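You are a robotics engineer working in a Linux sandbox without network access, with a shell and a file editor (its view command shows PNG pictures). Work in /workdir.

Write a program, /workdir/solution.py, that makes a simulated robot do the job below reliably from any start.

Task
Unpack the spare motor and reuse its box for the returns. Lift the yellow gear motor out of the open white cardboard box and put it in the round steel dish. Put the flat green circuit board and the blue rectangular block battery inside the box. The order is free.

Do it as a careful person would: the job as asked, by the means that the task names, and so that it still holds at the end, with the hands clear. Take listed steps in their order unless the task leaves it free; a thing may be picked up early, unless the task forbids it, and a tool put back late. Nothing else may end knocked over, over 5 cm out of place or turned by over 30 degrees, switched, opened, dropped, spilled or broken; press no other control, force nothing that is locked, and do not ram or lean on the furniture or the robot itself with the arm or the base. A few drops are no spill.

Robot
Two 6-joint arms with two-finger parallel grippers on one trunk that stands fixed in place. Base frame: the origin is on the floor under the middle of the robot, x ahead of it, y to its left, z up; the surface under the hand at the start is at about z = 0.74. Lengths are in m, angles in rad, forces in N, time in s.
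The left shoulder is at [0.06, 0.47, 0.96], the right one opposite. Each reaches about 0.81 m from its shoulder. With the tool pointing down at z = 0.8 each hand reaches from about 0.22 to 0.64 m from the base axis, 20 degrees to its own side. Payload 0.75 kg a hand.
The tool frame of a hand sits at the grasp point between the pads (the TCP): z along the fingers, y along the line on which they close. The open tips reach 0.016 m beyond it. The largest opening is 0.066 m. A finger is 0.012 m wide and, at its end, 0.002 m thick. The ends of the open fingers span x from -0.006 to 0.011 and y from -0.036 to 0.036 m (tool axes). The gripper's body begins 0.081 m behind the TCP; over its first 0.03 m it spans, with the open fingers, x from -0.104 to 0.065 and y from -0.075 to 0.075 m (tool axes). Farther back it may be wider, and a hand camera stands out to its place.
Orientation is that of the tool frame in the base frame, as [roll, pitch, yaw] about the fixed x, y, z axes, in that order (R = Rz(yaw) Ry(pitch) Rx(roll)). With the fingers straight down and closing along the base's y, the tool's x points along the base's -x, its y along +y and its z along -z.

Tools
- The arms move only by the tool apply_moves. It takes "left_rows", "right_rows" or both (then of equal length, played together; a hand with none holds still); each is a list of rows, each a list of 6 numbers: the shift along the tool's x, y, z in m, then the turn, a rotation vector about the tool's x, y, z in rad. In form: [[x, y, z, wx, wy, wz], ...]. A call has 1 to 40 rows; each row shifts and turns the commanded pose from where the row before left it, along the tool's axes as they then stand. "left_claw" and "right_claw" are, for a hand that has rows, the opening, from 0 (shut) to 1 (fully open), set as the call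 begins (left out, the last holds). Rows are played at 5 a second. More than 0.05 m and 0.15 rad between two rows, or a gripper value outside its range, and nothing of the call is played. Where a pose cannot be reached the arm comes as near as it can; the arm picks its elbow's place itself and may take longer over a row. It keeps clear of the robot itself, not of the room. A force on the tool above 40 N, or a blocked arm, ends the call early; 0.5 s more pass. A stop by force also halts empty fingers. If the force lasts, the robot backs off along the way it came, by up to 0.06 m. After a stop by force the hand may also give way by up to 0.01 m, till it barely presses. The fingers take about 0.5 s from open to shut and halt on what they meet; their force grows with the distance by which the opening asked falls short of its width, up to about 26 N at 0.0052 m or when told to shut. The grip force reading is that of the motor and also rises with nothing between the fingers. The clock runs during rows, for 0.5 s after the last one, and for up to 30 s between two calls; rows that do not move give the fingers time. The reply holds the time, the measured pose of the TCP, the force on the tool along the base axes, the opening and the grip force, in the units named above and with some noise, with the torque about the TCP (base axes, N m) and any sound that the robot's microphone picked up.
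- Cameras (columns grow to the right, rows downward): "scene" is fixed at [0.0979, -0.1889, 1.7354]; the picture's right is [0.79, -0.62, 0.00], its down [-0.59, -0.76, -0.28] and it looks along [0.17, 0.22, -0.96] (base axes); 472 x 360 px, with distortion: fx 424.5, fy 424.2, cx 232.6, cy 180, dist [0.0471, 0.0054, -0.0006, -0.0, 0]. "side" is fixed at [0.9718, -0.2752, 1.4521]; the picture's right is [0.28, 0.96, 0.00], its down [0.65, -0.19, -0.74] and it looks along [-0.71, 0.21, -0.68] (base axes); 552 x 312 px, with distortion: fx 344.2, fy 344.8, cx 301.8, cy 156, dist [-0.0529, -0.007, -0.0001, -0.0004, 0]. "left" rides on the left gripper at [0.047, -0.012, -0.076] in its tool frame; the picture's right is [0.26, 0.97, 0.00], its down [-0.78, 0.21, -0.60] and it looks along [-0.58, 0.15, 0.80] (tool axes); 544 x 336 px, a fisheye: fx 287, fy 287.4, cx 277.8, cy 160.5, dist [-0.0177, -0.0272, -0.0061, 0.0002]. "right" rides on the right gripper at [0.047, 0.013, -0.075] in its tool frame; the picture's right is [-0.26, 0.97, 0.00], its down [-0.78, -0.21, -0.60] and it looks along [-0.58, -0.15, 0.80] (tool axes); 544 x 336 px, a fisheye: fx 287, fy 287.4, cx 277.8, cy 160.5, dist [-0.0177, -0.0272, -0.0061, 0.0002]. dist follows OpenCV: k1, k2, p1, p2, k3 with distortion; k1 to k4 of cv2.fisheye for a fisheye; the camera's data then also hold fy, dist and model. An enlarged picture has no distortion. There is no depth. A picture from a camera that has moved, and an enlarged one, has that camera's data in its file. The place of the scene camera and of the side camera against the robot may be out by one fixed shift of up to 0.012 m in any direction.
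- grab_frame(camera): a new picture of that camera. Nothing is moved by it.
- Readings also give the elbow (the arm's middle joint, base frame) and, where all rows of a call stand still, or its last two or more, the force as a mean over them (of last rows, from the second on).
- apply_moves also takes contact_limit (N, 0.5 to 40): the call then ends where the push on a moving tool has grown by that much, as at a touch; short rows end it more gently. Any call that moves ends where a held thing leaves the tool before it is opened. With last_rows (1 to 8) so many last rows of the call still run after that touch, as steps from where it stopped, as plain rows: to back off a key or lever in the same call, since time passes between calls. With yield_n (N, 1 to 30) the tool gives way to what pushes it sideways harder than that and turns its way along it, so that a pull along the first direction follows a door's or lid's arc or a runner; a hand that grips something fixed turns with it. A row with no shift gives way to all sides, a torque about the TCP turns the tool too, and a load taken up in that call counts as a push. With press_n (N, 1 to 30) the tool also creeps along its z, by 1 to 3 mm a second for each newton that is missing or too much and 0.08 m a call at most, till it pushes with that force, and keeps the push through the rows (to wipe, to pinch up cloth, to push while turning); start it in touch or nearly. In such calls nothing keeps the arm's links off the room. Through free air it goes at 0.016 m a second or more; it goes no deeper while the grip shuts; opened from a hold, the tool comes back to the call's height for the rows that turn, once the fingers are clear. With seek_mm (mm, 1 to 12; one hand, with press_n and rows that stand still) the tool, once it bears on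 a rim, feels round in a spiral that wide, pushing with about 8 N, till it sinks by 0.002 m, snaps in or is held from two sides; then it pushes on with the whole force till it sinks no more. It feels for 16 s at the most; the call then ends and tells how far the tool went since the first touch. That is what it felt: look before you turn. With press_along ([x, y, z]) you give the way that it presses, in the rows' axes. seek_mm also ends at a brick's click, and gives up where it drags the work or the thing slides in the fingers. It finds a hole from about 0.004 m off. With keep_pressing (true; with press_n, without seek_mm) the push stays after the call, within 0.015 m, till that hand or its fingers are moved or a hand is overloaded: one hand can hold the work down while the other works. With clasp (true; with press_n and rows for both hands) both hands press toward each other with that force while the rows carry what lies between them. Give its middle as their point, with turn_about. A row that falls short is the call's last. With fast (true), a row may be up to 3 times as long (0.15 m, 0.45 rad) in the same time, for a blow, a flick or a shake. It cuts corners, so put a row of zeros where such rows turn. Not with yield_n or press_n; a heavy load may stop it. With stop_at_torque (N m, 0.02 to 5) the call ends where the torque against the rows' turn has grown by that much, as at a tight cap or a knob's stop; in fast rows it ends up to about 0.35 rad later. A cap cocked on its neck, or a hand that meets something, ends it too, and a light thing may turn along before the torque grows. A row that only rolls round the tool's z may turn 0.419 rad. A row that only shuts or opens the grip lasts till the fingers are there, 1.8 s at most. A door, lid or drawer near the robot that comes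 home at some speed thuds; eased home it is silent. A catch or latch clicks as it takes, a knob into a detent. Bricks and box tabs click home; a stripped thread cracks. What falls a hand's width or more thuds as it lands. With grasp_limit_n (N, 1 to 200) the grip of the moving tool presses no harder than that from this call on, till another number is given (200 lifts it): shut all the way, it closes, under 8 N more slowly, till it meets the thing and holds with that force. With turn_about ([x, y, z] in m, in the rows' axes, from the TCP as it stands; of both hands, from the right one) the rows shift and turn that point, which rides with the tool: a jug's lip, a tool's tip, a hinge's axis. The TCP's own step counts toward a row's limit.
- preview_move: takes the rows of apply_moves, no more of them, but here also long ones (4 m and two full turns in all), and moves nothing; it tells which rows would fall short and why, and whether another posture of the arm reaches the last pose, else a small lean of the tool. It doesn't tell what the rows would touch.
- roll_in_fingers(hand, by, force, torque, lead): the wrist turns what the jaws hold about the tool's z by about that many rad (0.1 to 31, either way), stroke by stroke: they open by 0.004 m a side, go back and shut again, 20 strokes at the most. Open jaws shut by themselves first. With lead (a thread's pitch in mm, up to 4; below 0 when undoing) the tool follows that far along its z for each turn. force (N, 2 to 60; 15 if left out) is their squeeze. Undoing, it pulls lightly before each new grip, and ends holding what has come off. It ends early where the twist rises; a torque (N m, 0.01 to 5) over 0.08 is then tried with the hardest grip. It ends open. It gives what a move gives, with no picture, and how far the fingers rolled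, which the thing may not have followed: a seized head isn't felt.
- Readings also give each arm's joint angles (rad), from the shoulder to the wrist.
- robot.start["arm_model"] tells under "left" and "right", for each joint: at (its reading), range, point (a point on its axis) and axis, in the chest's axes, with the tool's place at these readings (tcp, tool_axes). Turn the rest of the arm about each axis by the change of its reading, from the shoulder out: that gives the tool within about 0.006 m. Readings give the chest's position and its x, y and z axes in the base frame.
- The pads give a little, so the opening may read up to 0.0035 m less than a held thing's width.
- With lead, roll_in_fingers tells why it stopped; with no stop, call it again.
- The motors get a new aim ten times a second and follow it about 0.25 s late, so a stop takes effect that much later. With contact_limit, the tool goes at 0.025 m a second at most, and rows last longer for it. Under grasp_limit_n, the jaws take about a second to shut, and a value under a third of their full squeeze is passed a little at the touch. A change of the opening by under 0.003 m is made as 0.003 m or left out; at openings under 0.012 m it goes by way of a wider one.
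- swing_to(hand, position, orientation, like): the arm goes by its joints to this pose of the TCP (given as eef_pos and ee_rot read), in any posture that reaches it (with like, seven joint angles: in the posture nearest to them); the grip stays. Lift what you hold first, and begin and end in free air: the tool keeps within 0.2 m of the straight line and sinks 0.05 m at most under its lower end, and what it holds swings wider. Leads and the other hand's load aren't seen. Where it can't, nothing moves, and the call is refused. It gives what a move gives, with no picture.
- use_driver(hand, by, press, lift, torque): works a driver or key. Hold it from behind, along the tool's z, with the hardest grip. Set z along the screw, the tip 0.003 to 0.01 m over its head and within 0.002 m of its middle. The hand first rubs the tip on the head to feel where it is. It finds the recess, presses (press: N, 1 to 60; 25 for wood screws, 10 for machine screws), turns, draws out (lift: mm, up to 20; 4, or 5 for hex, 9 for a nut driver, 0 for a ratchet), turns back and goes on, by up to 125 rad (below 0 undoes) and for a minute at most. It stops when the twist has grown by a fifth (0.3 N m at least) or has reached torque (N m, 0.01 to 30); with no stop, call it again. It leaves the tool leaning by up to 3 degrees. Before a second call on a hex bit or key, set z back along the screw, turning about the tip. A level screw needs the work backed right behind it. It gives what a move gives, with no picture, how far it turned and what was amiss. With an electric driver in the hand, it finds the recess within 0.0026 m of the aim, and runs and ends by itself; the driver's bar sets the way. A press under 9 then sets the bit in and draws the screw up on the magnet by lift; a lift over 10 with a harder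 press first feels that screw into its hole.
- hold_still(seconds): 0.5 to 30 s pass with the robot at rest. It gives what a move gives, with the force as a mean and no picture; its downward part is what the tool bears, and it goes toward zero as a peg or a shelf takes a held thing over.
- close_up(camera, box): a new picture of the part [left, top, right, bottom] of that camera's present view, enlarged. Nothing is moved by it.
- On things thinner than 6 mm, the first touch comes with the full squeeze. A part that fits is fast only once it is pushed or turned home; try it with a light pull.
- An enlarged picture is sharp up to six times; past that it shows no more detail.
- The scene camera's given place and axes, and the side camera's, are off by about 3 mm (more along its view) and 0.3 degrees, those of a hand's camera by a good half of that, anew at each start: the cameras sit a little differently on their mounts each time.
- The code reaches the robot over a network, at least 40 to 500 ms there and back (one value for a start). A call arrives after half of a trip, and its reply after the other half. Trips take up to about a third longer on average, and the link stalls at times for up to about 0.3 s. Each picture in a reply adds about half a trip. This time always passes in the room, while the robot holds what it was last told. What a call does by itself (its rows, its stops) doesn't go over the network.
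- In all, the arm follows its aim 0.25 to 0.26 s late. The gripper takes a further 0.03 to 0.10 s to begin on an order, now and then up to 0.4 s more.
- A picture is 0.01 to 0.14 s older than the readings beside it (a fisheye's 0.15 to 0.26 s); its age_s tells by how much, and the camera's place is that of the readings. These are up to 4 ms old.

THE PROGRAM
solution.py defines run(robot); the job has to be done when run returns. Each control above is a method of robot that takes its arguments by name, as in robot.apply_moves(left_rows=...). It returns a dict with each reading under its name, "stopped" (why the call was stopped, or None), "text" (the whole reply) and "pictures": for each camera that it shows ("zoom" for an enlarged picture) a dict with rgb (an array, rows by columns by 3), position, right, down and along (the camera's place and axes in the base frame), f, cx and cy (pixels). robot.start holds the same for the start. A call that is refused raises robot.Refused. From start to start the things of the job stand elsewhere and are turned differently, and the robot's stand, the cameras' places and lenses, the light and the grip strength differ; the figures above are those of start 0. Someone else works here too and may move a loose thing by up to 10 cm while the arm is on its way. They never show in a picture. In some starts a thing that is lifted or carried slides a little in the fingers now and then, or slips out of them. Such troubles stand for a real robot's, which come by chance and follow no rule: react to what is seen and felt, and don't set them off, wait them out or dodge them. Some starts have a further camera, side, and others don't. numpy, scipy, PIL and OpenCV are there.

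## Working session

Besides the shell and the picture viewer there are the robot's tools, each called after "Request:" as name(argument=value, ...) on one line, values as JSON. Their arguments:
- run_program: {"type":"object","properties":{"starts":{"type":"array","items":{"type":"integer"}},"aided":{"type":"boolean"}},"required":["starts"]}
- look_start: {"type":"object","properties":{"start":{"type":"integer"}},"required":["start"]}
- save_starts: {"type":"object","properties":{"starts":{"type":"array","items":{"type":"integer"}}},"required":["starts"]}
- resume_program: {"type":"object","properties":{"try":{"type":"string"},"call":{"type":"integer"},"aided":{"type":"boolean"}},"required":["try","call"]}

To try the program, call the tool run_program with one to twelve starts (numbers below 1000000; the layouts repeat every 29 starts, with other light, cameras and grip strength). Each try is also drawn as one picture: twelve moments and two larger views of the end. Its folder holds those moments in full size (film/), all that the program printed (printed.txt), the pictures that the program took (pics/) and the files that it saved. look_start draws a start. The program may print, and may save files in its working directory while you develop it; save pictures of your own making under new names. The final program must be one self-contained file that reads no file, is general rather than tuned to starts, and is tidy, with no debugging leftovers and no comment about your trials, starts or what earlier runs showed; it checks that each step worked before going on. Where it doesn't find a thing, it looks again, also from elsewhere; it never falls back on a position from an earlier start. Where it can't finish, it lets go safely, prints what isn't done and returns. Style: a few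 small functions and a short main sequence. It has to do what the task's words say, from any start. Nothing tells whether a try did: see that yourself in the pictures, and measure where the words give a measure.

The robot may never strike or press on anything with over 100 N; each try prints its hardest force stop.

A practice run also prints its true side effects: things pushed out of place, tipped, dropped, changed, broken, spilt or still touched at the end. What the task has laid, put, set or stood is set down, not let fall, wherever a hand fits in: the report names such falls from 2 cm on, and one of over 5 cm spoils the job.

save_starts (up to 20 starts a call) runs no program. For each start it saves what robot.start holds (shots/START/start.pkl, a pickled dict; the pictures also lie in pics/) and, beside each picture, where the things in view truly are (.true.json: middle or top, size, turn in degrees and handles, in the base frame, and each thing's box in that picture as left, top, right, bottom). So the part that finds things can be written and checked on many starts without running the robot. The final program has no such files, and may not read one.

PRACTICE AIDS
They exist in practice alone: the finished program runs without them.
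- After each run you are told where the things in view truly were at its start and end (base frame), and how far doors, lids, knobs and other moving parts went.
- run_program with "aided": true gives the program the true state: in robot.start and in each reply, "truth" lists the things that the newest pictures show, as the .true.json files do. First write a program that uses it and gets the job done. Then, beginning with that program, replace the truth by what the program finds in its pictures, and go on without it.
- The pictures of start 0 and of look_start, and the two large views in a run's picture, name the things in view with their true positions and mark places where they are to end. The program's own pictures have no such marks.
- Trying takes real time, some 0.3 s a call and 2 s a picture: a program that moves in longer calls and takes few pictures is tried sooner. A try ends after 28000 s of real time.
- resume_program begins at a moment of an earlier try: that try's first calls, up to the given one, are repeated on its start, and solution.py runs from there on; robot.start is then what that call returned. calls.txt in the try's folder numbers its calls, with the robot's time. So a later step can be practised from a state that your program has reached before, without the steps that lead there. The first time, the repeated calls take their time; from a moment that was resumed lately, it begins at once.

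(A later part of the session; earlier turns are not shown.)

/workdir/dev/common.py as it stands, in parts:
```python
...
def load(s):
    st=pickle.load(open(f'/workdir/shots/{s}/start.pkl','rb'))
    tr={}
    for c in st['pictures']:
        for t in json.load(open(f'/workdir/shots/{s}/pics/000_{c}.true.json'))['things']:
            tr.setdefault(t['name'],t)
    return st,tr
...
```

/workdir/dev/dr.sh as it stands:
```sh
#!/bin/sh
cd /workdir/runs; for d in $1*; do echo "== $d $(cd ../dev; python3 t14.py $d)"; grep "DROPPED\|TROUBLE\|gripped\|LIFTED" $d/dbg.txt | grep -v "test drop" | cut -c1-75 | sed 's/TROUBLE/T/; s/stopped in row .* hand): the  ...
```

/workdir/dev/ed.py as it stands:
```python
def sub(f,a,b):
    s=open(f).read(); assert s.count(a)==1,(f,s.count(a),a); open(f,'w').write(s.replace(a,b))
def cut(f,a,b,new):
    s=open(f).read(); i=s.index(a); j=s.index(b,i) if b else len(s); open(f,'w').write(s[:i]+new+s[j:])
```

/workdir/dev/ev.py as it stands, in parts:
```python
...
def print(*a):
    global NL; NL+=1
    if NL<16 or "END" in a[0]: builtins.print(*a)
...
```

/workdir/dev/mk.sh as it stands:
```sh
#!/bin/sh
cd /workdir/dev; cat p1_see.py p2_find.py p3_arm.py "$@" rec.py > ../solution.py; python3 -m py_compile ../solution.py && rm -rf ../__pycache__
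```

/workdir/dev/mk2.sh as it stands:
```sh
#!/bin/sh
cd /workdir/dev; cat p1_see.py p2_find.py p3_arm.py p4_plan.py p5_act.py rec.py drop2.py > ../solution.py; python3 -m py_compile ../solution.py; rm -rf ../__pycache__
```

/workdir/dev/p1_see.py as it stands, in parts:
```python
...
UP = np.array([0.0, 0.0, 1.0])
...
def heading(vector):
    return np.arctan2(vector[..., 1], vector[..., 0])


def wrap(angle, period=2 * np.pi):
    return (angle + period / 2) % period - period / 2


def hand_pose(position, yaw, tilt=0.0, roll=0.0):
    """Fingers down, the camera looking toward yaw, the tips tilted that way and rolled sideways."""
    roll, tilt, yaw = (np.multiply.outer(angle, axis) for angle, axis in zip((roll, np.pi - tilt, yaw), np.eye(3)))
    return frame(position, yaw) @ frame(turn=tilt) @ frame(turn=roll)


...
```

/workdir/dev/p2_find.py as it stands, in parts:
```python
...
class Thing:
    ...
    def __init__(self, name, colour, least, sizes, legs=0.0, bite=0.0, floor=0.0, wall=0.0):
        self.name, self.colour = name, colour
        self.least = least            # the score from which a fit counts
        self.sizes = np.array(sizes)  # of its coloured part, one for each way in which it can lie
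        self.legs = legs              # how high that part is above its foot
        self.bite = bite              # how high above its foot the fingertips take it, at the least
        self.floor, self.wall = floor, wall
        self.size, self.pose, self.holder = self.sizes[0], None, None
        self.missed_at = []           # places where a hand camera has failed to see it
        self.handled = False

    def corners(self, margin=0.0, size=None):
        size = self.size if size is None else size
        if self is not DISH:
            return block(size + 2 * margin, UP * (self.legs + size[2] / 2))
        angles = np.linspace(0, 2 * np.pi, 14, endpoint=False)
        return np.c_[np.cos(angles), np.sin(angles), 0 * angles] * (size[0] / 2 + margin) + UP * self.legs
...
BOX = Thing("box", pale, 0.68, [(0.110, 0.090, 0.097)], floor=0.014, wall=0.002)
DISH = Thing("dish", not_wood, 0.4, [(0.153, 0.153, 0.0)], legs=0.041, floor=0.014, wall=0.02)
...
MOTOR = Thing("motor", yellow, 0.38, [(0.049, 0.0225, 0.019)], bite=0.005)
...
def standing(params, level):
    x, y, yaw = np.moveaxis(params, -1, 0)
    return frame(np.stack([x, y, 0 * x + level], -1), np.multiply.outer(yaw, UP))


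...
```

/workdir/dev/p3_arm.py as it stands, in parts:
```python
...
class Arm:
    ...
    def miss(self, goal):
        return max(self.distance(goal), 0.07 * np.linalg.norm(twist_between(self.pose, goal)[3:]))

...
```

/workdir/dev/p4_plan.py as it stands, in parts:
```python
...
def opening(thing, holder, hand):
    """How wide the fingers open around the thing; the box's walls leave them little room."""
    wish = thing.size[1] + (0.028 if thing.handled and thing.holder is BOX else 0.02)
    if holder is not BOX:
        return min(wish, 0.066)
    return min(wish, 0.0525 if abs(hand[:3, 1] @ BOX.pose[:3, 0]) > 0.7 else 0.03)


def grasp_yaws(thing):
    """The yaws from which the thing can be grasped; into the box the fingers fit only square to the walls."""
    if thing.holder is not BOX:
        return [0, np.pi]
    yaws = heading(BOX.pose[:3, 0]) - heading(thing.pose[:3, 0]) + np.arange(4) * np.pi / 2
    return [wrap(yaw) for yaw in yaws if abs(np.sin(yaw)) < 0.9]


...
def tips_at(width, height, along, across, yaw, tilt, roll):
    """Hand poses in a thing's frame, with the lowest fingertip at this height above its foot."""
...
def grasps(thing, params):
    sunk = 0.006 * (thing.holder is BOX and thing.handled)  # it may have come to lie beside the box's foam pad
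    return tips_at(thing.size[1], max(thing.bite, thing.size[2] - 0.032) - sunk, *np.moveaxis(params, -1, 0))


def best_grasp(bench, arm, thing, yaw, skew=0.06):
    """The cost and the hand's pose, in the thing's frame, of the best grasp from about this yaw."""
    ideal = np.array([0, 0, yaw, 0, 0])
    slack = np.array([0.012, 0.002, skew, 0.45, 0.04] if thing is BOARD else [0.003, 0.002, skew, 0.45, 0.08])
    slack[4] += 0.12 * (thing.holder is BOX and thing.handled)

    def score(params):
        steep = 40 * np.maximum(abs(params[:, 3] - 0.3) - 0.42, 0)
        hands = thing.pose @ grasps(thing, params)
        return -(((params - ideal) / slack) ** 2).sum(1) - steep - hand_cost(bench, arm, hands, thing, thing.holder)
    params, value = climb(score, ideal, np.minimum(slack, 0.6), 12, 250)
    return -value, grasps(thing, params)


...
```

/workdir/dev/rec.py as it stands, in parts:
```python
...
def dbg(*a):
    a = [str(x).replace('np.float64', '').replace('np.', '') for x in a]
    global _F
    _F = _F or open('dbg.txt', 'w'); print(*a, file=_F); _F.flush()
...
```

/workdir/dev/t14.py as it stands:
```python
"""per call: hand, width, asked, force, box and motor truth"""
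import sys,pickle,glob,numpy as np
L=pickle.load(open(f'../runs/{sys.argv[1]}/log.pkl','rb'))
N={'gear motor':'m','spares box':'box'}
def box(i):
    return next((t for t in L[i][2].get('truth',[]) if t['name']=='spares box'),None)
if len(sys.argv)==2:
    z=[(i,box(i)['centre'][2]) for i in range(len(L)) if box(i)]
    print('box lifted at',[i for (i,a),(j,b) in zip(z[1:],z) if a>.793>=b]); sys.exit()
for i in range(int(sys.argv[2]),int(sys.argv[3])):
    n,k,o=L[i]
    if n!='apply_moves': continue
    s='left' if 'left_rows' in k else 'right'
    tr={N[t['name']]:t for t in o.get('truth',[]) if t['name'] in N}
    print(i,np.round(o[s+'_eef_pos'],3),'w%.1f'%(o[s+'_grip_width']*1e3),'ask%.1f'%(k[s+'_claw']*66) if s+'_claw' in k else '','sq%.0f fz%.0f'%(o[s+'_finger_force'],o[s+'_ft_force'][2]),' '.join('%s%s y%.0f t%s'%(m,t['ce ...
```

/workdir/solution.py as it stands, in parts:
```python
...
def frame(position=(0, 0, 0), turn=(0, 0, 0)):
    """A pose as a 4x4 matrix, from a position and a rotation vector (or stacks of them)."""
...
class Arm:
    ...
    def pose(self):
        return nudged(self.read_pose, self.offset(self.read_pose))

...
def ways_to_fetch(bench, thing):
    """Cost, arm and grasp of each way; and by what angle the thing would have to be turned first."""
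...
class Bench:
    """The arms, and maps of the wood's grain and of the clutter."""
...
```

```bash
cd /workdir/dev; cat > e1.py <<'EOF'
from ed import *
sub('p2_find.py','''        self.handled = False
''','''        self.handled = False

    @property
    def astray(self):
        """Whether it has fallen back into the box, where it may lie anyhow, also beside the foam pad."""
        return self.handled and self.holder is BOX
''')
sub('p4_plan.py',"(0.028 if thing.handled and thing.holder is BOX else 0.02)","(0.028 if thing.astray else 0.02)")
sub('p4_plan.py','''    sunk = 0.006 * (thing.holder is BOX and thing.handled)  # it may have come to lie beside the box's foam pad
    return tips_at(thing.size[1], max(thing.bite, thing.size[2] - 0.032) - sunk, *np.moveaxis(params, -1, 0))
''','''    height = max(thing.bite, thing.size[2] - 0.032) - 0.006 * thing.astray
    return tips_at(thing.size[1], height, *np.moveaxis(params, -1, 0))
''')
sub('p4_plan.py','''    slack[4] += 0.12 * (thing.holder is BOX and thing.handled)
''','''    if thing.astray:
        slack[[0, 1, 4]] = 0.012, (opening(thing, BOX, thing.pose @ grasps(thing, ideal)) - thing.size[1]) / 4, 0.15
''')
EOF
python3 e1.py; ./mk2.sh; cat > t15.py <<'EOF'
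"""offline smoke test of the planner for a motor astray in the box"""
import sys,pickle,types,numpy as np
src=open('../solution.py').read(); m=types.ModuleType('s'); exec(src,m.__dict__); m.dbg=lambda *a:None
L=pickle.load(open('../runs/027_start60/log.pkl','rb'))
r=types.SimpleNamespace(start=L[0][2]); b=m.Bench(r); b.clutter=np.zeros((175,310),np.float32)
m.BOX.pose=m.standing(np.array([.355,-.091,np.radians(38)]),.74); m.DISH.pose=m.standing(np.array([.302,.16,0]),.74)
for h,al,ac,sk in ((0,0,0,0),(1,0,0,0),(1,-27,-7,32),(1,-20,-14,-54),(1,17,-5,-88),(1,-10,24,87)):
    m.MOTOR.handled=bool(h); m.MOTOR.holder=m.BOX
    m.MOTOR.pose=m.BOX.pose@m.frame((al/1e3,ac/1e3,.014),(0,0,np.radians(90+sk)))
    for c,arm,g,a in sorted(m.ways_to_fetch(b,m.MOTOR),key=lambda w:w[0])[:2]:
        H=np.linalg.inv(m.BOX.pose)@m.MOTOR.pose@g
        print(h,al,ac,sk,'cost %.1f'%c,arm.side,(g[:3,3]*1e3).round(),'z',H[:3,2].round(2),'y',H[:3,1].round(2),m.opening(m.MOTOR,m.BOX,m.MOTOR.pose@g))
EOF
python3 t15.py
```

```text
0 0 0 0 cost 3.4 right [ 2.  0. 21.] z [ 0.   -0.03 -1.  ] y [-1.  0. -0.] 0.042499999999999996
0 0 0 0 cost 3.5 right [-3. -0. 21.] z [-0.    0.05 -1.  ] y [ 1.  0. -0.] 0.042499999999999996
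1 0 0 0 cost 4.4 right [-3. -0. 15.] z [-0.    0.05 -1.  ] y [ 1.  0. -0.] 0.0505
1 0 0 0 cost 4.4 right [ 2.  0. 15.] z [ 0.   -0.03 -1.  ] y [-1.  0. -0.] 0.0505
1 -27 -7 32 cost 7.9 right [ 2.  1. 16.] z [-0.03 -0.09 -1.  ] y [-0.   -1.    0.09] 0.03
1 -27 -7 32 cost 8.3 right [-16.  -9.  17.] z [-0.16  0.02 -0.99] y [ 0.99  0.   -0.16] 0.0505
1 -20 -14 -54 cost 5.1 right [11.  0. 17.] z [-0.02 -0.12 -0.99] y [-0.    0.99 -0.12] 0.03
1 -20 -14 -54 cost 5.9 right [ 6.  3. 17.] z [ 0.04 -0.13 -0.99] y [-0.01 -0.99  0.13] 0.03
1 17 -5 -88 cost 3.4 right [ 2.  1. 16.] z [-0.01 -0.05 -1.  ] y [-0.    1.   -0.05] 0.03
1 17 -5 -88 cost 4.0 right [-3.  1. 16.] z [ 0.12 -0.05 -0.99] y [-0.01 -1.    0.05] 0.03
1 -10 24 87 cost 8.3 right [-5.  3. 18.] z [-0.06  0.2  -0.98] y [0.01 0.98 0.2 ] 0.03
1 -10 24 87 cost 13.9 right [ 3.  1. 16.] z [ 0.12  0.02 -0.99] y [-0.01 -1.   -0.02] 0.03
```

```bash
cd /workdir/dev; cat > e1.py <<'EOF'
from ed import *
sub('p4_plan.py','''    yaws = heading(BOX.pose[:3, 0]) - heading(thing.pose[:3, 0]) + np.arange(4) * np.pi / 2
    return [wrap(yaw) for yaw in yaws if abs(np.sin(yaw)) < 0.9]
''','''    yaws = wrap(heading(BOX.pose[:3, 0]) - heading(thing.pose[:3, 0]) + np.arange(4) * np.pi / 2)
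    return [yaw for yaw in yaws if abs(np.cos(yaw)) * opening(thing, BOX, thing.pose @ hand_pose(0 * UP, yaw)) > 0.021]
''')
EOF
python3 e1.py; ./mk2.sh; python3 t15.py | cut -c1-60
```

```text
0 0 0 0 cost 3.4 right [ 2.  0. 21.] z [ 0.   -0.03 -1.  ] y
0 0 0 0 cost 3.5 right [-3. -0. 21.] z [-0.    0.05 -1.  ] y
1 0 0 0 cost 4.4 right [-3. -0. 15.] z [-0.    0.05 -1.  ] y
1 0 0 0 cost 4.4 right [ 2.  0. 15.] z [ 0.   -0.03 -1.  ] y
1 -27 -7 32 cost 8.3 right [-16.  -9.  17.] z [-0.16  0.02 -
1 -27 -7 32 cost 8.3 right [-13. -11.  17.] z [-0.16 -0.04 -
1 -20 -14 -54 cost 5.1 right [10.  0. 17.] z [-0.03 -0.12 -0
1 -20 -14 -54 cost 5.9 right [ 6.  3. 17.] z [ 0.04 -0.13 -0
1 17 -5 -88 cost 3.4 right [ 2.  1. 16.] z [-0.   -0.05 -1. 
1 17 -5 -88 cost 4.0 right [-3.  1. 16.] z [ 0.11 -0.05 -0.9
1 -10 24 87 cost 8.3 right [-5.  3. 18.] z [-0.06  0.2  -0.9
1 -10 24 87 cost 14.1 right [ 3.  1. 16.] z [ 0.12  0.02 -0.
```

Request:
run_program(starts=[80,60,64,78,82,84,70,71], aided=true)

```text
start 80: the program ran to its end; ended at 340 s after 236 calls; force stops 3, the hardest at 40 N; side effects: none; picture: runs/028_start80/film.png
truly, at the start (base frame, m): gear motor middle [0.294, 0.183, 0.766], turned -29.0 degrees; parts dish top [0.281, 0.455, 0.754], turned 102.0 degrees; blinker kit board middle [0.586, 0.193, 0.746], turned 92.0 degrees; spares box middle [0.293, 0.186, 0.788], turned -29.0 degrees; block battery middle [0.329, -0.162, 0.764], turned 135.0 degrees; red probe middle [0.428, 0.035, 0.745], turned -90.0 degrees; foam pad middle [0.293, 0.186, 0.748], turned -29.0 degrees; black probe middle [0.47, 0.035, 0.745], turned -90.0 degrees; green rechargeable cell middle [0.446, 0.15, 0.748], turned -90.0 degrees; orange rechargeable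 cell middle [0.461, 0.15, 0.748], turned -90.0 degrees; red test lead middle [0.44, -0.144, 0.746]; blue rechargeable cell middle [0.476, 0.15, 0.748], turned -90.0 degrees; black test lead plug middle [0.51, -0.13, 0.779], turned -90.0 degrees; cell tray middle [0.47, 0.15, 0.744], turned -90.0 degrees; black test lead middle [0.502, -0.078, 0.746]; purple rechargeable cell middle [0.491, 0.15, 0.748], turned -90.0 degrees
truly, at the end (base frame, m): gear motor middle [0.289, 0.455, 0.767], turned -76.0 degrees; parts dish top [0.281, 0.455, 0.754], turned 102.0 degrees; blinker kit board middle [0.586, 0.193, 0.746], turned 92.0 degrees; spares box middle [0.284, 0.176, 0.788], turned -27.0 degrees; block battery middle [0.329, -0.162, 0.764], turned 135.0 degrees; steel parts dish middle [0.281, 0.455, 0.761], turned 102.0 degrees; soldering iron middle [0.456, 0.386, 0.78], turned -90.0 degrees; iron stand middle [0.455, 0.372, 0.763], turned -90.0 degrees; supply lead plug middle [0.463, 0.619, 0.768], turned -90.0 degrees; spares box lid middle [0.28, -0.25, 0.744], turned -90.0 degrees; LED lamp board middle [0.455, 0.6, 0.749], turned -90.0 degrees; push switch bin middle [0.52, -0.427, 0.765], turned -90.0 degrees; iron cord middle [0.533, 0.475, 0.751]; supply lead middle [0.532, 0.589, 0.76]; front corner bin middle [0.54, -0.561, 0.765], turned -90.0 degrees; foam pad middle [0.313, 0.174, 0.748], turned -25.0 degrees
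truly, parts that move: motor axle turns from 0 (shut) to 360 (open) degrees: -0 at the start, -0 to -0 on the way, -0 at the end; front case latch turns from 0 (shut) to 178 (open) degrees: 178 at the start, 178 to 178 on the way, 178 at the end; meter dial turns from 0 (shut) to 270 (open) degrees: 0 at the start, 0 to 0 on the way, 0 at the end; switch plunger slides from 0 (shut) to 2 (open) mm: -0 at the start, -0 to -0 on the way, -0 at the end; voltage dial turns from 0 (shut) to 270 (open) degrees: 0 at the start, 0 to 0 on the way, 0 at the end
Trouble: test drop.
Trouble: the fingers missed the motor.
Trouble: something is in the hand's way.
Trouble: test drop.
Trouble: test drop.

start 60: the program ran to its end; ended at 389 s after 238 calls; force stops 0; side effects: none; picture: runs/028_start60/film.png
truly, at the start (base frame, m): gear motor middle [0.358, -0.091, 0.766], turned 38.0 degrees; parts dish top [0.302, 0.16, 0.754], turned 164.0 degrees; blinker kit board middle [0.506, 0.026, 0.746], turned -163.0 degrees; spares box middle [0.355, -0.091, 0.788], turned 38.0 degrees; block battery middle [0.335, -0.269, 0.764], turned 24.0 degrees; steel parts dish middle [0.302, 0.16, 0.761], turned 164.0 degrees; soldering iron middle [0.506, 0.186, 0.78], turned -90.0 degrees; foam pad middle [0.355, -0.091, 0.748], turned 38.0 degrees; iron stand middle [0.505, 0.172, 0.763], turned -90.0 degrees; green rechargeable cell middle [0.496, -0.05, 0.748], turned -90.0 degrees; orange rechargeable cell middle [0.511, -0.05, 0.748], turned -90.0 degrees; blue rechargeable cell middle [0.526, -0.05, 0.748], turned -90.0 degrees; cell tray middle [0.52, -0.05, 0.744], turned -90.0 degrees; purple rechargeable cell middle [0.541, -0.05, 0.748],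 turned -90.0 degrees; tin of brass wool middle [0.59, 0.165, 0.755], turned -90.0 degrees; reel of solder middle [0.607, 0.1, 0.755], turned 150.0 degrees
truly, at the end (base frame, m): gear motor middle [0.29, 0.133, 0.766], turned -47.0 degrees; parts dish top [0.305, 0.157, 0.754], turned 159.0 degrees; blinker kit board middle [0.506, 0.026, 0.746], turned -163.0 degrees; spares box middle [0.361, -0.101, 0.788], turned 47.0 degrees; block battery middle [0.335, -0.269, 0.764], turned 24.0 degrees; spares box lid middle [0.33, -0.45, 0.744], turned -90.0 degrees; microfibre cloth middle [0.339, 0.708, 0.761], its own corners [[0.384, 0.811, 0.743], [0.42, 0.695, 0.743], [0.289, 0.578, 0.743], [0.339, 0.767, 0.804]], 28% lying open; supply lead plug middle [0.513, 0.419, 0.768], turned -90.0 degrees; nail brush middle [0.5, 0.57, 0.757], turned -80.0 degrees; LED lamp board middle [0.505, 0.4, 0.749], turned -90.0 degrees; red test lead middle [0.49, -0.344, 0.746]; red test lead plug middle [0.56, -0.36, 0.779], turned -90.0 degrees
truly, parts that move: voltage dial turns from 0 (shut) to 270 (open) degrees: 0 at the start, 0 to 0 on the way, 0 at the end; meter dial turns from 0 (shut) to 270 (open) degrees: 0 at the start, 0 to 0 on the way, 0 at the end; motor axle turns from 0 (shut) to 360 (open) degrees: -0 at the start, -0 to -0 on the way, 0 at the end
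Trouble: test drop.
Trouble: the motor lies otherwise than it did.
Trouble: the motor lies otherwise than it did.
Trouble: test drop.
Trouble: test drop.
Trouble: the fingers missed the motor.

start 64: the program ran to its end; ended at 340 s after 185 calls; force stops 0; side effects: none; picture: runs/028_start64/film.png
truly, at the start (base frame, m): gear motor middle [0.322, 0.033, 0.766], turned 44.0 degrees; parts dish top [0.311, 0.296, 0.754], turned -173.0 degrees; blinker kit board middle [0.612, 0.154, 0.746], turned 154.0 degrees; spares box middle [0.319, 0.033, 0.788], turned 44.0 degrees; block battery middle [0.357, -0.151, 0.764], turned 153.0 degrees; motor axle middle [0.345, 0.027, 0.763], turned to -0.0 degrees (shut 0.0, open 360.0); steel parts dish middle [0.311, 0.296, 0.761], turned -173.0 degrees; foam pad middle [0.319, 0.033, 0.748], turned 44.0 degrees; soldering iron middle [0.506, 0.336, 0.78], turned -90.0 degrees; green rechargeable cell middle [0.496, 0.1, 0.748], turned -90.0 degrees; orange rechargeable cell middle [0.511, 0.1, 0.748], turned -90.0 degrees; blue rechargeable cell middle [0.526, 0.1, 0.748], turned -90.0 degrees; iron stand middle [0.505, 0.322, 0.763], turned -90.0 degrees; cell tray middle [0.52, 0.1, 0.744], turned -90.0 degrees; purple rechargeable cell middle [0.541, 0.1, 0.748], turned -90.0 degrees; red probe middle [0.478, -0.015, 0.745], turned -90.0 degrees
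truly, at the end (base frame, m): gear motor middle [0.307, 0.302, 0.766], turned -116.0 degrees; parts dish top [0.311, 0.296, 0.754], turned -173.0 degrees; blinker kit board middle [0.612, 0.154, 0.746], turned 154.0 degrees; spares box middle [0.317, 0.034, 0.788], turned 45.0 degrees; block battery middle [0.357, -0.151, 0.764], turned 153.0 degrees; motor axle middle [0.284, 0.3, 0.763], turned to -0.0 degrees (shut 0.0, open 360.0); steel parts dish middle [0.311, 0.296, 0.761], turned -173.0 degrees; spares box lid middle [0.33, -0.3, 0.744], turned -90.0 degrees; soldering iron middle [0.506, 0.336, 0.78], turned -90.0 degrees; supply lead plug middle [0.513, 0.569, 0.768], turned -90.0 degrees; LED lamp board middle [0.505, 0.55, 0.749], turned -90.0 degrees; iron stand middle [0.505, 0.322, 0.763], turned -90.0 degrees
truly, parts that move: motor axle turns from 0 (shut) to 360 (open) degrees: -0 at the start, -0 to -0 on the way, -0 at the end; meter dial turns from 0 (shut) to 270 (open) degrees: 0 at the start, 0 to 0 on the way, 0 at the end; switch plunger slides from 0 (shut) to 2 (open) mm: -0 at the start, -0 to -0 on the way, -0 at the end
Trouble: test drop.
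Trouble: test drop.
Trouble: test drop.

start 78: the program ran to its end; ended at 294 s after 193 calls; force stops 0; side effects: none; picture: runs/028_start78/film.png
truly, at the start (base frame, m): gear motor middle [0.343, -0.172, 0.766], turned -78.0 degrees; parts dish top [0.268, 0.07, 0.754], turned 175.0 degrees; blinker kit board middle [0.574, -0.058, 0.746], turned 28.0 degrees; spares box middle [0.345, -0.169, 0.788], turned -78.0 degrees; block battery middle [0.288, -0.282, 0.764], turned 130.0 degrees; steel parts dish middle [0.268, 0.07, 0.761], turned 175.0 degrees; soldering iron middle [0.456, 0.136, 0.78], turned -90.0 degrees; iron stand middle [0.455, 0.122, 0.763], turned -90.0 degrees; green rechargeable cell middle [0.446, -0.1, 0.748], turned -90.0 degrees; foam pad middle [0.345, -0.169, 0.748], turned -78.0 degrees; orange rechargeable cell middle [0.461, -0.1, 0.748], turned -90.0 degrees; blue rechargeable cell middle [0.476, -0.1, 0.748], turned -90.0 degrees; cell tray middle [0.47, -0.1, 0.744], turned -90.0 degrees; purple rechargeable cell middle [0.491, -0.1, 0.748], turned -90.0 degrees; tin of brass wool middle [0.54, 0.115, 0.755], turned -90.0 degrees; reel of solder middle [0.557, 0.05, 0.755], turned 150.0 degrees
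truly, at the end (base frame, m): gear motor middle [0.266, 0.075, 0.765], turned -81.0 degrees; parts dish top [0.268, 0.07, 0.754], turned 175.0 degrees; blinker kit board middle [0.574, -0.058, 0.746], turned 28.0 degrees; spares box middle [0.355, -0.158, 0.788], turned -76.0 degrees; block battery middle [0.288, -0.282, 0.764], turned 130.0 degrees; spares box lid middle [0.28, -0.5, 0.744], turned -90.0 degrees; microfibre cloth middle [0.289, 0.658, 0.761], its own corners [[0.334, 0.761, 0.743], [0.37, 0.645, 0.743], [0.239, 0.528, 0.743], [0.289, 0.717, 0.804]], 28% lying open; nail brush middle [0.45, 0.52, 0.757], turned -80.0 degrees; supply lead plug middle [0.463, 0.369, 0.768], turned -90.0 degrees; red test lead middle [0.44, -0.394, 0.746]; red test lead plug middle [0.51, -0.41, 0.779], turned -90.0 degrees; LED lamp board middle [0.455, 0.35, 0.749], turned -90.0 degrees; black test lead plug middle [0.51, -0.38, 0.779], turned -90.0 degrees; cross screwdriver middle [0.525, 0.5, 0.755], turned -86.0 degrees; meter dial middle [0.56, -0.395, 0.778], turned to 0.0 degrees (shut 0.0, open 270.0); black test lead middle [0.502, -0.328, 0.746]
truly, parts that move: meter dial turns from 0 (shut) to 270 (open) degrees: 0 at the start, 0 to 0 on the way, 0 at the end; motor axle turns from 0 (shut) to 360 (open) degrees: -0 at the start, -0 to -0 on the way, -0 at the end; voltage dial turns from 0 (shut) to 270 (open) degrees: 0 at the start, 0 to 0 on the way, 0 at the end; heat dial turns from 0 (shut) to 270 (open) degrees: 0 at the start, 0 to 0 on the way, 0 at the end
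Trouble: test drop.
Trouble: test drop.
Trouble: test drop.

start 82: the program ran to its end; ended at 474 s after 341 calls; force stops 0; side effects: foam pad was dropped, not set down; picture: runs/028_start82/film.png
truly, at the start (base frame, m): gear motor middle [0.274, -0.102, 0.766], turned -170.0 degrees; parts dish top [0.352, 0.117, 0.754], turned -23.0 degrees; blinker kit board middle [0.605, -0.173, 0.746], turned 175.0 degrees; spares box middle [0.277, -0.104, 0.788], turned -170.0 degrees; block battery middle [0.318, -0.372, 0.764], turned -49.0 degrees; motor axle middle [0.258, -0.085, 0.763], turned to -0.0 degrees (shut 0.0, open 360.0); foam pad middle [0.277, -0.104, 0.748], turned -170.0 degrees; steel parts dish middle [0.352, 0.117, 0.761], turned -23.0 degrees; soldering iron middle [0.506, 0.036, 0.78], turned -90.0 degrees; iron stand middle [0.505, 0.022, 0.763], turned -90.0 degrees; green rechargeable cell middle [0.496, -0.2, 0.748], turned -90.0 degrees; tin of brass wool middle [0.59, 0.015, 0.755], turned -90.0 degrees; orange rechargeable cell middle [0.511, -0.2, 0.748], turned -90.0 degrees; blue rechargeable cell middle [0.526, -0.2, 0.748], turned -90.0 degrees; cell tray middle [0.52, -0.2, 0.744], turned -90.0 degrees; iron cord middle [0.583, 0.125, 0.751]
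truly, at the end (base frame, m): gear motor middle [0.35, 0.118, 0.766], turned -141.0 degrees; parts dish top [0.352, 0.117, 0.754], turned -23.0 degrees; blinker kit board middle [0.605, -0.173, 0.746], turned 175.0 degrees; spares box middle [0.262, -0.087, 0.788], turned -172.0 degrees; block battery middle [0.318, -0.372, 0.764], turned -49.0 degrees; microfibre cloth middle [0.339, 0.558, 0.761], its own corners [[0.384, 0.661, 0.743], [0.42, 0.545, 0.743], [0.289, 0.428, 0.743], [0.339, 0.617, 0.804]], 28% lying open; spares box lid middle [0.33, -0.6, 0.744], turned -90.0 degrees; nail brush middle [0.5, 0.42, 0.757], turned -80.0 degrees; red test lead middle [0.49, -0.494, 0.746]; red probe middle [0.478, -0.315, 0.745], turned -90.0 degrees; black test lead plug middle [0.56, -0.48, 0.779], turned -90.0 degrees; red test lead plug middle [0.56, -0.51, 0.779], turned -90.0 degrees
truly, parts that move: motor axle turns from 0 (shut) to 360 (open) degrees: -0 at the start, -0 to -0 on the way, -0 at the end; voltage dial turns from 0 (shut) to 270 (open) degrees: 0 at the start, 0 to 0 on the way, 0 at the end; supply power key slides from 0 (shut) to 2 (open) mm: -0 at the start, -0 to -0 on the way, -0 at the end
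Trouble: test drop.
Trouble: test drop.
Trouble: test drop.
Trouble: something is in the hand's way.
Trouble: the fingers missed the motor.
Trouble: something is in the hand's way.
Trouble: something is in the hand's way.

start 84: the program ran to its end; ended at 477 s after 294 calls; force stops 0; side effects: none; picture: runs/028_start84/film.png
truly, at the start (base frame, m): gear motor middle [0.339, -0.055, 0.766], turned 70.0 degrees; parts dish top [0.285, 0.129, 0.754], turned 131.0 degrees; blinker kit board middle [0.52, -0.035, 0.746], turned -90.0 degrees; spares box middle [0.336, -0.057, 0.788], turned 70.0 degrees; block battery middle [0.226, -0.278, 0.764], turned -116.0 degrees; red probe middle [0.428, -0.215, 0.745], turned -90.0 degrees; black probe middle [0.47, -0.215, 0.745], turned -90.0 degrees; green rechargeable cell middle [0.446, -0.1, 0.748], turned -90.0 degrees; foam pad middle [0.336, -0.057, 0.748], turned 70.0 degrees; orange rechargeable cell middle [0.461, -0.1, 0.748], turned -90.0 degrees; blue rechargeable cell middle [0.476, -0.1, 0.748], turned -90.0 degrees; black test lead plug middle [0.51, -0.38, 0.779], turned -90.0 degrees; cell tray middle [0.47, -0.1, 0.744], turned -90.0 degrees; steel parts dish middle [0.285, 0.129, 0.761], turned 131.0 degrees; black test lead middle [0.502, -0.328, 0.746]; purple rechargeable cell middle [0.491, -0.1, 0.748], turned -90.0 degrees
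truly, at the end (base frame, m): gear motor middle [0.297, 0.124, 0.766], turned 26.0 degrees; parts dish top [0.285, 0.129, 0.754], turned 131.0 degrees; blinker kit board middle [0.52, -0.035, 0.746], turned -90.0 degrees; spares box middle [0.359, -0.043, 0.788], turned 68.0 degrees; block battery middle [0.226, -0.278, 0.764], turned -116.0 degrees; spares box lid middle [0.28, -0.5, 0.744], turned -90.0 degrees; nail brush middle [0.45, 0.52, 0.757], turned -80.0 degrees; supply lead plug middle [0.463, 0.369, 0.768], turned -90.0 degrees; red test lead middle [0.44, -0.394, 0.746]; LED lamp board middle [0.455, 0.35, 0.749], turned -90.0 degrees; red test lead plug middle [0.51, -0.41, 0.779], turned -90.0 degrees; black test lead plug middle [0.51, -0.38, 0.779], turned -90.0 degrees; cross screwdriver middle [0.525, 0.5, 0.755], turned -86.0 degrees; supply lead middle [0.532, 0.339, 0.76]; meter dial middle [0.56, -0.395, 0.778], turned to 0.0 degrees (shut 0.0, open 270.0); black test lead middle [0.502, -0.328, 0.746]
truly, parts that move: meter dial turns from 0 (shut) to 270 (open) degrees: 0 at the start, 0 to 0 on the way, 0 at the end; voltage dial turns from 0 (shut) to 270 (open) degrees: 0 at the start, 0 to 0 on the way, 0 at the end; supply power key slides from 0 (shut) to 2 (open) mm: -0 at the start, -0 to -0 on the way, -0 at the end; heat dial turns from 0 (shut) to 270 (open) degrees: 0 at the start, 0 to 0 on the way, 0 at the end; motor axle turns from 0 (shut) to 360 (open) degrees: -0 at the start, -0 to -0 on the way, -0 at the end; station power key slides from 0 (shut) to 2 (open) mm: -0 at the start, -0 to -0 on the way, -0 at the end; fan power key slides from 0 (shut) to 2 (open) mm: -0 at the start, -0 to -0 on the way, -0 at the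 end
Trouble: test drop.
Trouble: test drop.
Trouble: test drop.
Trouble: the fingers missed the motor.
Trouble: the fingers missed the motor.
Trouble: the fingers missed the motor.
Trouble: the motor doesn't show where it was.
Trouble: the motor doesn't show where it was.

start 70: the program ran to its end; ended at 902 s after 489 calls; force stops 0; side effects: spares box was pushed out of place; picture: runs/028_start70/film.png
truly, at the start (base frame, m): gear motor middle [0.416, -0.079, 0.766], turned 107.0 degrees; parts dish top [0.544, 0.141, 0.754], turned 98.0 degrees; blinker kit board middle [0.636, -0.281, 0.746], turned 118.0 degrees; spares box middle [0.414, -0.082, 0.788], turned 107.0 degrees; block battery middle [0.218, -0.228, 0.764], turned 128.0 degrees; red probe middle [0.398, -0.278, 0.745], turned -135.0 degrees; foam pad middle [0.414, -0.082, 0.748], turned 107.0 degrees; black probe middle [0.428, -0.308, 0.745], turned -135.0 degrees; green rechargeable cell middle [0.492, -0.209, 0.748], turned -135.0 degrees; orange rechargeable cell middle [0.502, -0.22, 0.748], turned -135.0 degrees; blue rechargeable cell middle [0.513, -0.23, 0.748], turned -135.0 degrees; cell tray middle [0.509, -0.226, 0.744], turned -135.0 degrees; purple rechargeable cell middle [0.524, -0.241, 0.748], turned -135.0 degrees; black test lead plug middle [0.34, -0.453, 0.779], turned -135.0 degrees; red test lead middle [0.28, -0.413, 0.746]; black test lead middle [0.37, -0.41, 0.746]
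truly, at the end (base frame, m): gear motor middle [0.535, 0.14, 0.767], turned 84.0 degrees; parts dish top [0.544, 0.141, 0.754], turned 98.0 degrees; blinker kit board middle [0.636, -0.281, 0.746], turned 118.0 degrees; spares box middle [0.467, -0.086, 0.788], turned 85.0 degrees; block battery middle [0.218, -0.228, 0.764], turned 128.0 degrees; red test lead plug middle [0.318, -0.474, 0.779], turned -135.0 degrees; black test lead plug middle [0.34, -0.453, 0.779], turned -135.0 degrees; meter dial middle [0.364, -0.499, 0.778], turned to 0.0 degrees (shut 0.0, open 270.0); red test lead middle [0.28, -0.413, 0.746]; multimeter middle [0.371, -0.506, 0.758], turned -135.0 degrees; black test lead middle [0.37, -0.41, 0.746]; new carbon filter middle [0.271, -0.599, 0.745], turned -135.0 degrees; switch plunger middle [0.16, -0.666, 0.784], slid to -0.0 (shut 0.0, open 0.002); switch plunger middle [0.148, -0.659, 0.783], slid to -0.0 (shut 0.0, open 0.002); push switch middle [0.14, -0.647, 0.774], turned -46.0 degrees; push switch middle [0.159, -0.665, 0.775], turned -133.0 degrees
truly, parts that move: meter dial turns from 0 (shut) to 270 (open) degrees: 0 at the start, 0 to 0 on the way, 0 at the end; front case latch turns from 0 (shut) to 178 (open) degrees: 178 at the start, 178 to 178 on the way, 178 at the end; kitchen scale tare button slides from 0 (shut) to 2 (open) mm: -0 at the start, -0 to -0 on the way, -0 at the end; switch plunger slides from 0 (shut) to 2 (open) mm: -0 at the start, -0 to -0 on the way, -0 at the end; motor axle turns from 0 (shut) to 360 (open) degrees: -0 at the start, -0 to 82.1 on the way, 82.1 at the end
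Trouble: test drop.
Trouble: the fingers missed the motor.
Trouble: the fingers missed the motor.
Trouble: the fingers missed the motor.
Trouble: something is in the hand's way.
Trouble: test drop.
Trouble: the fingers missed the motor.
Trouble: the fingers missed the motor.
Trouble: test drop.
Trouble: the fingers missed the motor.
Trouble: something is in the hand's way.

start 71: the program ran to its end; ended at 714 s after 401 calls; force stops 0; side effects: gear motor was dropped, not set down; gear motor was let fall 9 cm into its place; picture: runs/028_start71/film.png
truly, at the start (base frame, m): gear motor middle [0.324, -0.092, 0.766], turned -45.0 degrees; parts dish top [0.282, 0.227, 0.754], turned 9.0 degrees; blinker kit board middle [0.456, -0.023, 0.746], turned 19.0 degrees; spares box middle [0.324, -0.089, 0.788], turned -45.0 degrees; block battery middle [0.233, -0.187, 0.764], turned 36.0 degrees; soldering iron middle [0.456, 0.136, 0.78], turned -90.0 degrees; steel parts dish middle [0.282, 0.227, 0.761], turned 9.0 degrees; foam pad middle [0.324, -0.089, 0.748], turned -45.0 degrees; iron stand middle [0.455, 0.122, 0.763], turned -90.0 degrees; green rechargeable cell middle [0.446, -0.1, 0.748], turned -90.0 degrees; red probe middle [0.428, -0.215, 0.745], turned -90.0 degrees; orange rechargeable cell middle [0.461, -0.1, 0.748], turned -90.0 degrees; tin of brass wool middle [0.54, 0.115, 0.755], turned -90.0 degrees; blue rechargeable cell middle [0.476, -0.1, 0.748], turned -90.0 degrees; cell tray middle [0.47, -0.1, 0.744], turned -90.0 degrees; black probe middle [0.47, -0.215, 0.745], turned -90.0 degrees
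truly, at the end (base frame, m): gear motor middle [0.36, -0.136, 0.754], turned -54.0 degrees; parts dish top [0.282, 0.227, 0.754], turned 9.0 degrees; blinker kit board middle [0.456, -0.023, 0.746], turned 19.0 degrees; spares box middle [0.337, -0.105, 0.788], turned -45.0 degrees; block battery middle [0.233, -0.187, 0.764], turned 36.0 degrees; spares box lid middle [0.28, -0.5, 0.744], turned -90.0 degrees; microfibre cloth middle [0.289, 0.658, 0.761], its own corners [[0.334, 0.761, 0.743], [0.37, 0.645, 0.743], [0.239, 0.528, 0.743], [0.289, 0.717, 0.804]], 28% lying open; nail brush middle [0.45, 0.52, 0.757], turned -80.0 degrees; red test lead middle [0.44, -0.394, 0.746]; supply lead plug middle [0.463, 0.369, 0.768], turned -90.0 degrees; red test lead plug middle [0.51, -0.41, 0.779], turned -90.0 degrees; black test lead plug middle [0.51, -0.38, 0.779], turned -90.0 degrees; LED lamp board middle [0.455, 0.35, 0.749], turned -90.0 degrees; steel parts dish middle [0.282, 0.227, 0.761], turned 9.0 degrees; cross screwdriver middle [0.525, 0.5, 0.755], turned -86.0 degrees; meter dial middle [0.56, -0.395, 0.778], turned to 0.0 degrees (shut 0.0, open 270.0)
truly, parts that move: meter dial turns from 0 (shut) to 270 (open) degrees: 0 at the start, 0 to 0 on the way, 0 at the end; voltage dial turns from 0 (shut) to 270 (open) degrees: 0 at the start, 0 to 0 on the way, 0 at the end; supply power key slides from 0 (shut) to 2 (open) mm: -0 at the start, -0 to -0 on the way, -0 at the end; station power key slides from 0 (shut) to 2 (open) mm: -0 at the start, -0 to -0 on the way, -0 at the end; motor axle turns from 0 (shut) to 360 (open) degrees: -0 at the start, -0 to 0.2 on the way, 0.2 at the end
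Trouble: test drop.
Trouble: the motor lies otherwise than it did.
Trouble: test drop.
Trouble: the fingers missed the motor.
Trouble: the fingers missed the motor.
Trouble: the fingers missed the motor.
Trouble: test drop.
Trouble: the fingers missed the motor.
Trouble: something is in the hand's way.
Trouble: the fingers missed the motor.
Trouble: something is in the hand's way.
Trouble: the fingers missed the motor.
Trouble: the fingers missed the motor.
```

```bash
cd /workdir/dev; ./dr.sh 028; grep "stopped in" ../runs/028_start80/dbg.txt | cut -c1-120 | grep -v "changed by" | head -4
```

```text
== 028_start60 box lifted at []
g 0.0212;UP0;
  DROP along -20 across -13 z 0.765 askew -48 tilt 21;T 66 moved;T 77 moved;g 0.0212;UP1;
  DROP along -9 across -5 z 0.754 askew 3 tilt 0;g 0.0214;UP2;
  DROP along -11 across 1 z 0.754 askew -47 tilt 0;g 0.0;T 174 miss;g 0.0189;UP3;
== 028_start64 box lifted at []
g 0.0269;UP0;
  DROP along -5 across -1 z 0.766 askew -15 tilt 0;g 0.0281;UP1;
  DROP along -18 across -4 z 0.765 askew 66 tilt 22;g 0.0211;UP2;
  DROP along 16 across 11 z 0.766 askew -79 tilt 0;g 0.0215;UP3;
== 028_start70 box lifted at []
g 0.0215;UP0;
  DROP along -37 across 7 z 0.754 askew 4 tilt 0;g 0.0;T 88 miss;g 0.0;T 124 miss;g 0.0;T 157 miss;T 183 blocked;g 0.0222;UP1;
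  DROP along 7 across -27 z 0.762 askew -89 tilt 27;g 0.0092;T 254 miss;g 0.0314;T 293 miss;g 0.0178;UP2;
  DROP along 33 across 5 z 0.765 askew -4 tilt 144;g 0.0314;T 368 miss;T 396 blocked;g 0.0233;UP3;g 0.02;UP3;
== 028_start71 box lifted at []
g 0.0215;UP0;
  DROP along 4 across -1 z 0.788 askew 26 tilt 84;T 59 moved;g 0.0225;UP1;
  DROP along 18 across -6 z 0.858 askew -37 tilt 95;g 0.0053;T 120 miss;g 0.0056;T 148 miss;g 0.0057;T 177 miss;g 0.0217;UP2;
  DROP along 16 across -3 z 0.754 askew 27 tilt 0;g 0.0053;T 244 miss;T 274 blocked;g 0.0054;T 304 miss;T 332 blocked;g 0.007;T 363 miss;g 0.0063;T 395 miss;
== 028_start78 box lifted at []
g 0.027;UP0;
  DROP along -9 across -2 z 0.764 askew 68 tilt 156;g 0.0277;UP1;
  DROP along -6 across 6 z 0.764 askew -42 tilt 165;g 0.0213;UP2;
  DROP along -1 across -3 z 0.753 askew 11 tilt 175;g 0.0272;UP3;
== 028_start80 box lifted at []
g 0.0212;UP0;
  DROP along -7 across -12 z 0.766 askew -54 tilt 0;g 0.0055;T 75 miss;T 104 blocked;g 0.0244;UP1;
  DROP along -17 across -9 z 0.761 askew -7 tilt 91;g 0.0278;UP2;
  DROP along -17 across -10 z 0.755 askew 50 tilt 120;g 0.0232;UP3;
== 028_start82 box lifted at []
g 0.0269;UP0;
  DROP along 3 across -5 z 0.766 askew 28 tilt 0;g 0.0231;UP1;
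  DROP along 3 across 9 z 0.765 askew -14 tilt 175;g 0.0248;UP2;
  DROP along 15 across -8 z 0.754 askew -57 tilt 0;T 172 blocked;g 0.0;T 210 miss;T 242 blocked;T 275 blocked;g 0.0213;UP3;
== 028_start84 box lifted at []
g 0.0272;UP0;
  DROP along 9 across -7 z 0.766 askew -9 tilt 0;g 0.0218;UP1;
  DROP along 5 across -6 z 0.766 askew 39 tilt 0;g 0.0218;UP2;
  DROP along 32 across -2 z 0.754 askew -7 tilt 0;g 0.0061;T 151 miss;g 0.0058;T 180 miss;g 0.0061;T 209 miss;T 226 the motor doesn't show where it was;T 237 the motor doesn't show where it was;g 0.0214;UP3;
  call 73 stopped in row 2 (left hand): the force on the tool passed its limit at 40 N (the readings are from after the 
  call 104 stopped in row 1 (left hand): the force on the tool passed its limit at 40 N (the readings are from after the
  call 228 stopped in row 1 (left hand): the force on the tool passed its limit at 40 N (the readings are from after the
```

```bash
cd /workdir/dev; cat > t16.py <<'EOF'
"""first grasp of the motor: planned place along the motor (map offset removed via the box), width"""
import sys,re,glob,numpy as np
out=[]
for f in sorted(sum((glob.glob(f'../runs/{p}*/dbg.txt') for p in sys.argv[1:]),[])):
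    eb=em=None
    for l in open(f):
        m=re.match(r'\s+err (box|motor) \[(.*?)\] (-?\d+) true \[(.*?)\] (\S+)',l)
        if m:
            e=np.array(m[2].split(),float); yaw=np.radians(float(m[5]))
            if m[1]=='box': eb=e
            else: em=e; my=yaw
        m=re.match(r'\s+(\d+) (left|right) to \[(.*?)\] miss \[(.*?)\]',l)
        if m: miss=np.array(m[4].split()[:3],float); 
        m=re.match(r'  grasp \S+ \[(.*?)\]',l)
        if m: g=np.array(m[1].split(),float)
        if l.startswith('  gripped motor'):
            d=em-eb; u=np.array([-np.sin(my),np.cos(my)]); v=np.array([np.cos(my),np.sin(my)])
            out.append((float(l.split()[-1])*1e3,d@u,d@v,miss[:2]@u,miss[2],f.split('/')[2])); break
for grp in (lambda w:w<24,lambda w:w>=24):
    a=np.array([o[:5] for o in out if grp(o[0])]); print(len(a),'mean',a.mean(0).round(1),'sd',a.std(0).round(1))
    print('   along+miss',np.sort(a[:,1]+a[:,3]).round().astype(int))
print([o[5] for o in out if o[0]>=24])
EOF
python3 t16.py 020 021 022 023 024 025 028
```

```text
43 mean [21.3  9.  -1.9  0.4 -0.6] sd [0.2 2.2 0.6 1.1 1.1]
   along+miss [ 6  6  6  7  7  7  7  7  7  7  8  8  8  8  8  9  9  9  9  9  9  9 10 10
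 10 10 10 10 10 10 10 10 11 11 11 11 11 11 12 12 12 15 15]
22 mean [26.9  4.8 -2.3 -0.3  0.2] sd [0.3 2.8 0.6 1.3 2. ]
   along+miss [ 0  1  2  2  3  3  3  3  3  3  3  4  4  5  5  6  6  7  8  8  9 11]
['020_start1', '020_start11', '020_start3', '020_start7', '021_start18', '021_start19', '021_start21', '021_start23', '021_start28', '022_start21', '022_start23', '022_start24', '023_start81', '023_start84', '024_start82', '024_start84', '025_start82', '025_start84', '028_start64', '028_start78', '028_start82', '028_start84']
```

```bash
cd /workdir/dev; ./mk.sh p4_plan.py p5_act.py; cp ../solution.py build_029.py; tail -3 ../solution.py | cut -c1-80
```

```text
    try: _run(_Rec(robot))
    finally:
        dbg('real time', round(_tm.time() - t), 'calls', len(_LOG)); _pk.dump(_L
```

Request:
run_program(starts=[100], aided=true)

```text
start 100: the program ran to its end; ended at 302 s after 190 calls; force stops 0; side effects: none; picture: runs/029_start100/film.png
truly, at the start (base frame, m): gear motor middle [0.324, -0.092, 0.766], turned -45.0 degrees; parts dish top [0.282, 0.227, 0.754], turned 9.0 degrees; blinker kit board middle [0.456, -0.023, 0.746], turned 19.0 degrees; spares box middle [0.324, -0.089, 0.788], turned -45.0 degrees; block battery middle [0.233, -0.187, 0.764], turned 36.0 degrees; black test lead plug middle [0.51, -0.38, 0.779], turned -90.0 degrees; red probe middle [0.428, -0.215, 0.745], turned -90.0 degrees; black probe middle [0.47, -0.215, 0.745], turned -90.0 degrees; red test lead plug middle [0.51, -0.41, 0.779], turned -90.0 degrees; black test lead middle [0.502, -0.328, 0.746]; meter dial middle [0.56, -0.395, 0.778], turned to 0.0 degrees (shut 0.0, open 270.0); red test lead middle [0.44, -0.394, 0.746]; clear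 glass fuse middle [0.553, -0.245, 0.743], turned -81.0 degrees; sooty glass fuse middle [0.573, -0.245, 0.743], turned -72.0 degrees; red-dotted reject chip middle [0.575, -0.185, 0.75], turned -90.0 degrees; motor axle middle [0.319, -0.115, 0.763], turned to -0.0 degrees (shut 0.0, open 360.0)
truly, at the end (base frame, m): gear motor middle [0.291, 0.226, 0.766], turned 40.0 degrees; parts dish top [0.282, 0.227, 0.754], turned 9.0 degrees; blinker kit board middle [0.33, -0.09, 0.753], turned 44.0 degrees; spares box middle [0.323, -0.088, 0.788], turned -45.0 degrees; block battery middle [0.304, -0.066, 0.759], turned 43.0 degrees; spares box lid middle [0.28, -0.5, 0.744], turned -90.0 degrees; microfibre cloth middle [0.289, 0.658, 0.761], its own corners [[0.334, 0.761, 0.743], [0.37, 0.645, 0.743], [0.239, 0.528, 0.743], [0.289, 0.717, 0.804]], 28% lying open; nail brush middle [0.45, 0.52, 0.757], turned -80.0 degrees; red test lead middle [0.44, -0.394, 0.746]; supply lead plug middle [0.463, 0.369, 0.768], turned -90.0 degrees; red test lead plug middle [0.51, -0.41, 0.779], turned -90.0 degrees; black test lead plug middle [0.51, -0.38, 0.779], turned -90.0 degrees; LED lamp board middle [0.455, 0.35, 0.749], turned -90.0 degrees; steel parts dish middle [0.282, 0.227, 0.761], turned 9.0 degrees; motor axle middle [0.313, 0.218, 0.763], turned to -0.0 degrees (shut 0.0, open 360.0); cross screwdriver middle [0.525, 0.5, 0.755], turned -86.0 degrees
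truly, parts that move: meter dial turns from 0 (shut) to 270 (open) degrees: 0 at the start, 0 to 0 on the way, 0 at the end; motor axle turns from 0 (shut) to 360 (open) degrees: -0 at the start, -0 to -0 on the way, -0 at the end; voltage dial turns from 0 (shut) to 270 (open) degrees: 0 at the start, 0 to 0 on the way, 0 at the end; supply power key slides from 0 (shut) to 2 (open) mm: -0 at the start, -0 to -0 on the way, -0 at the end; station power key slides from 0 (shut) to 2 (open) mm: -0 at the start, -0 to -0 on the way, -0 at the end
```

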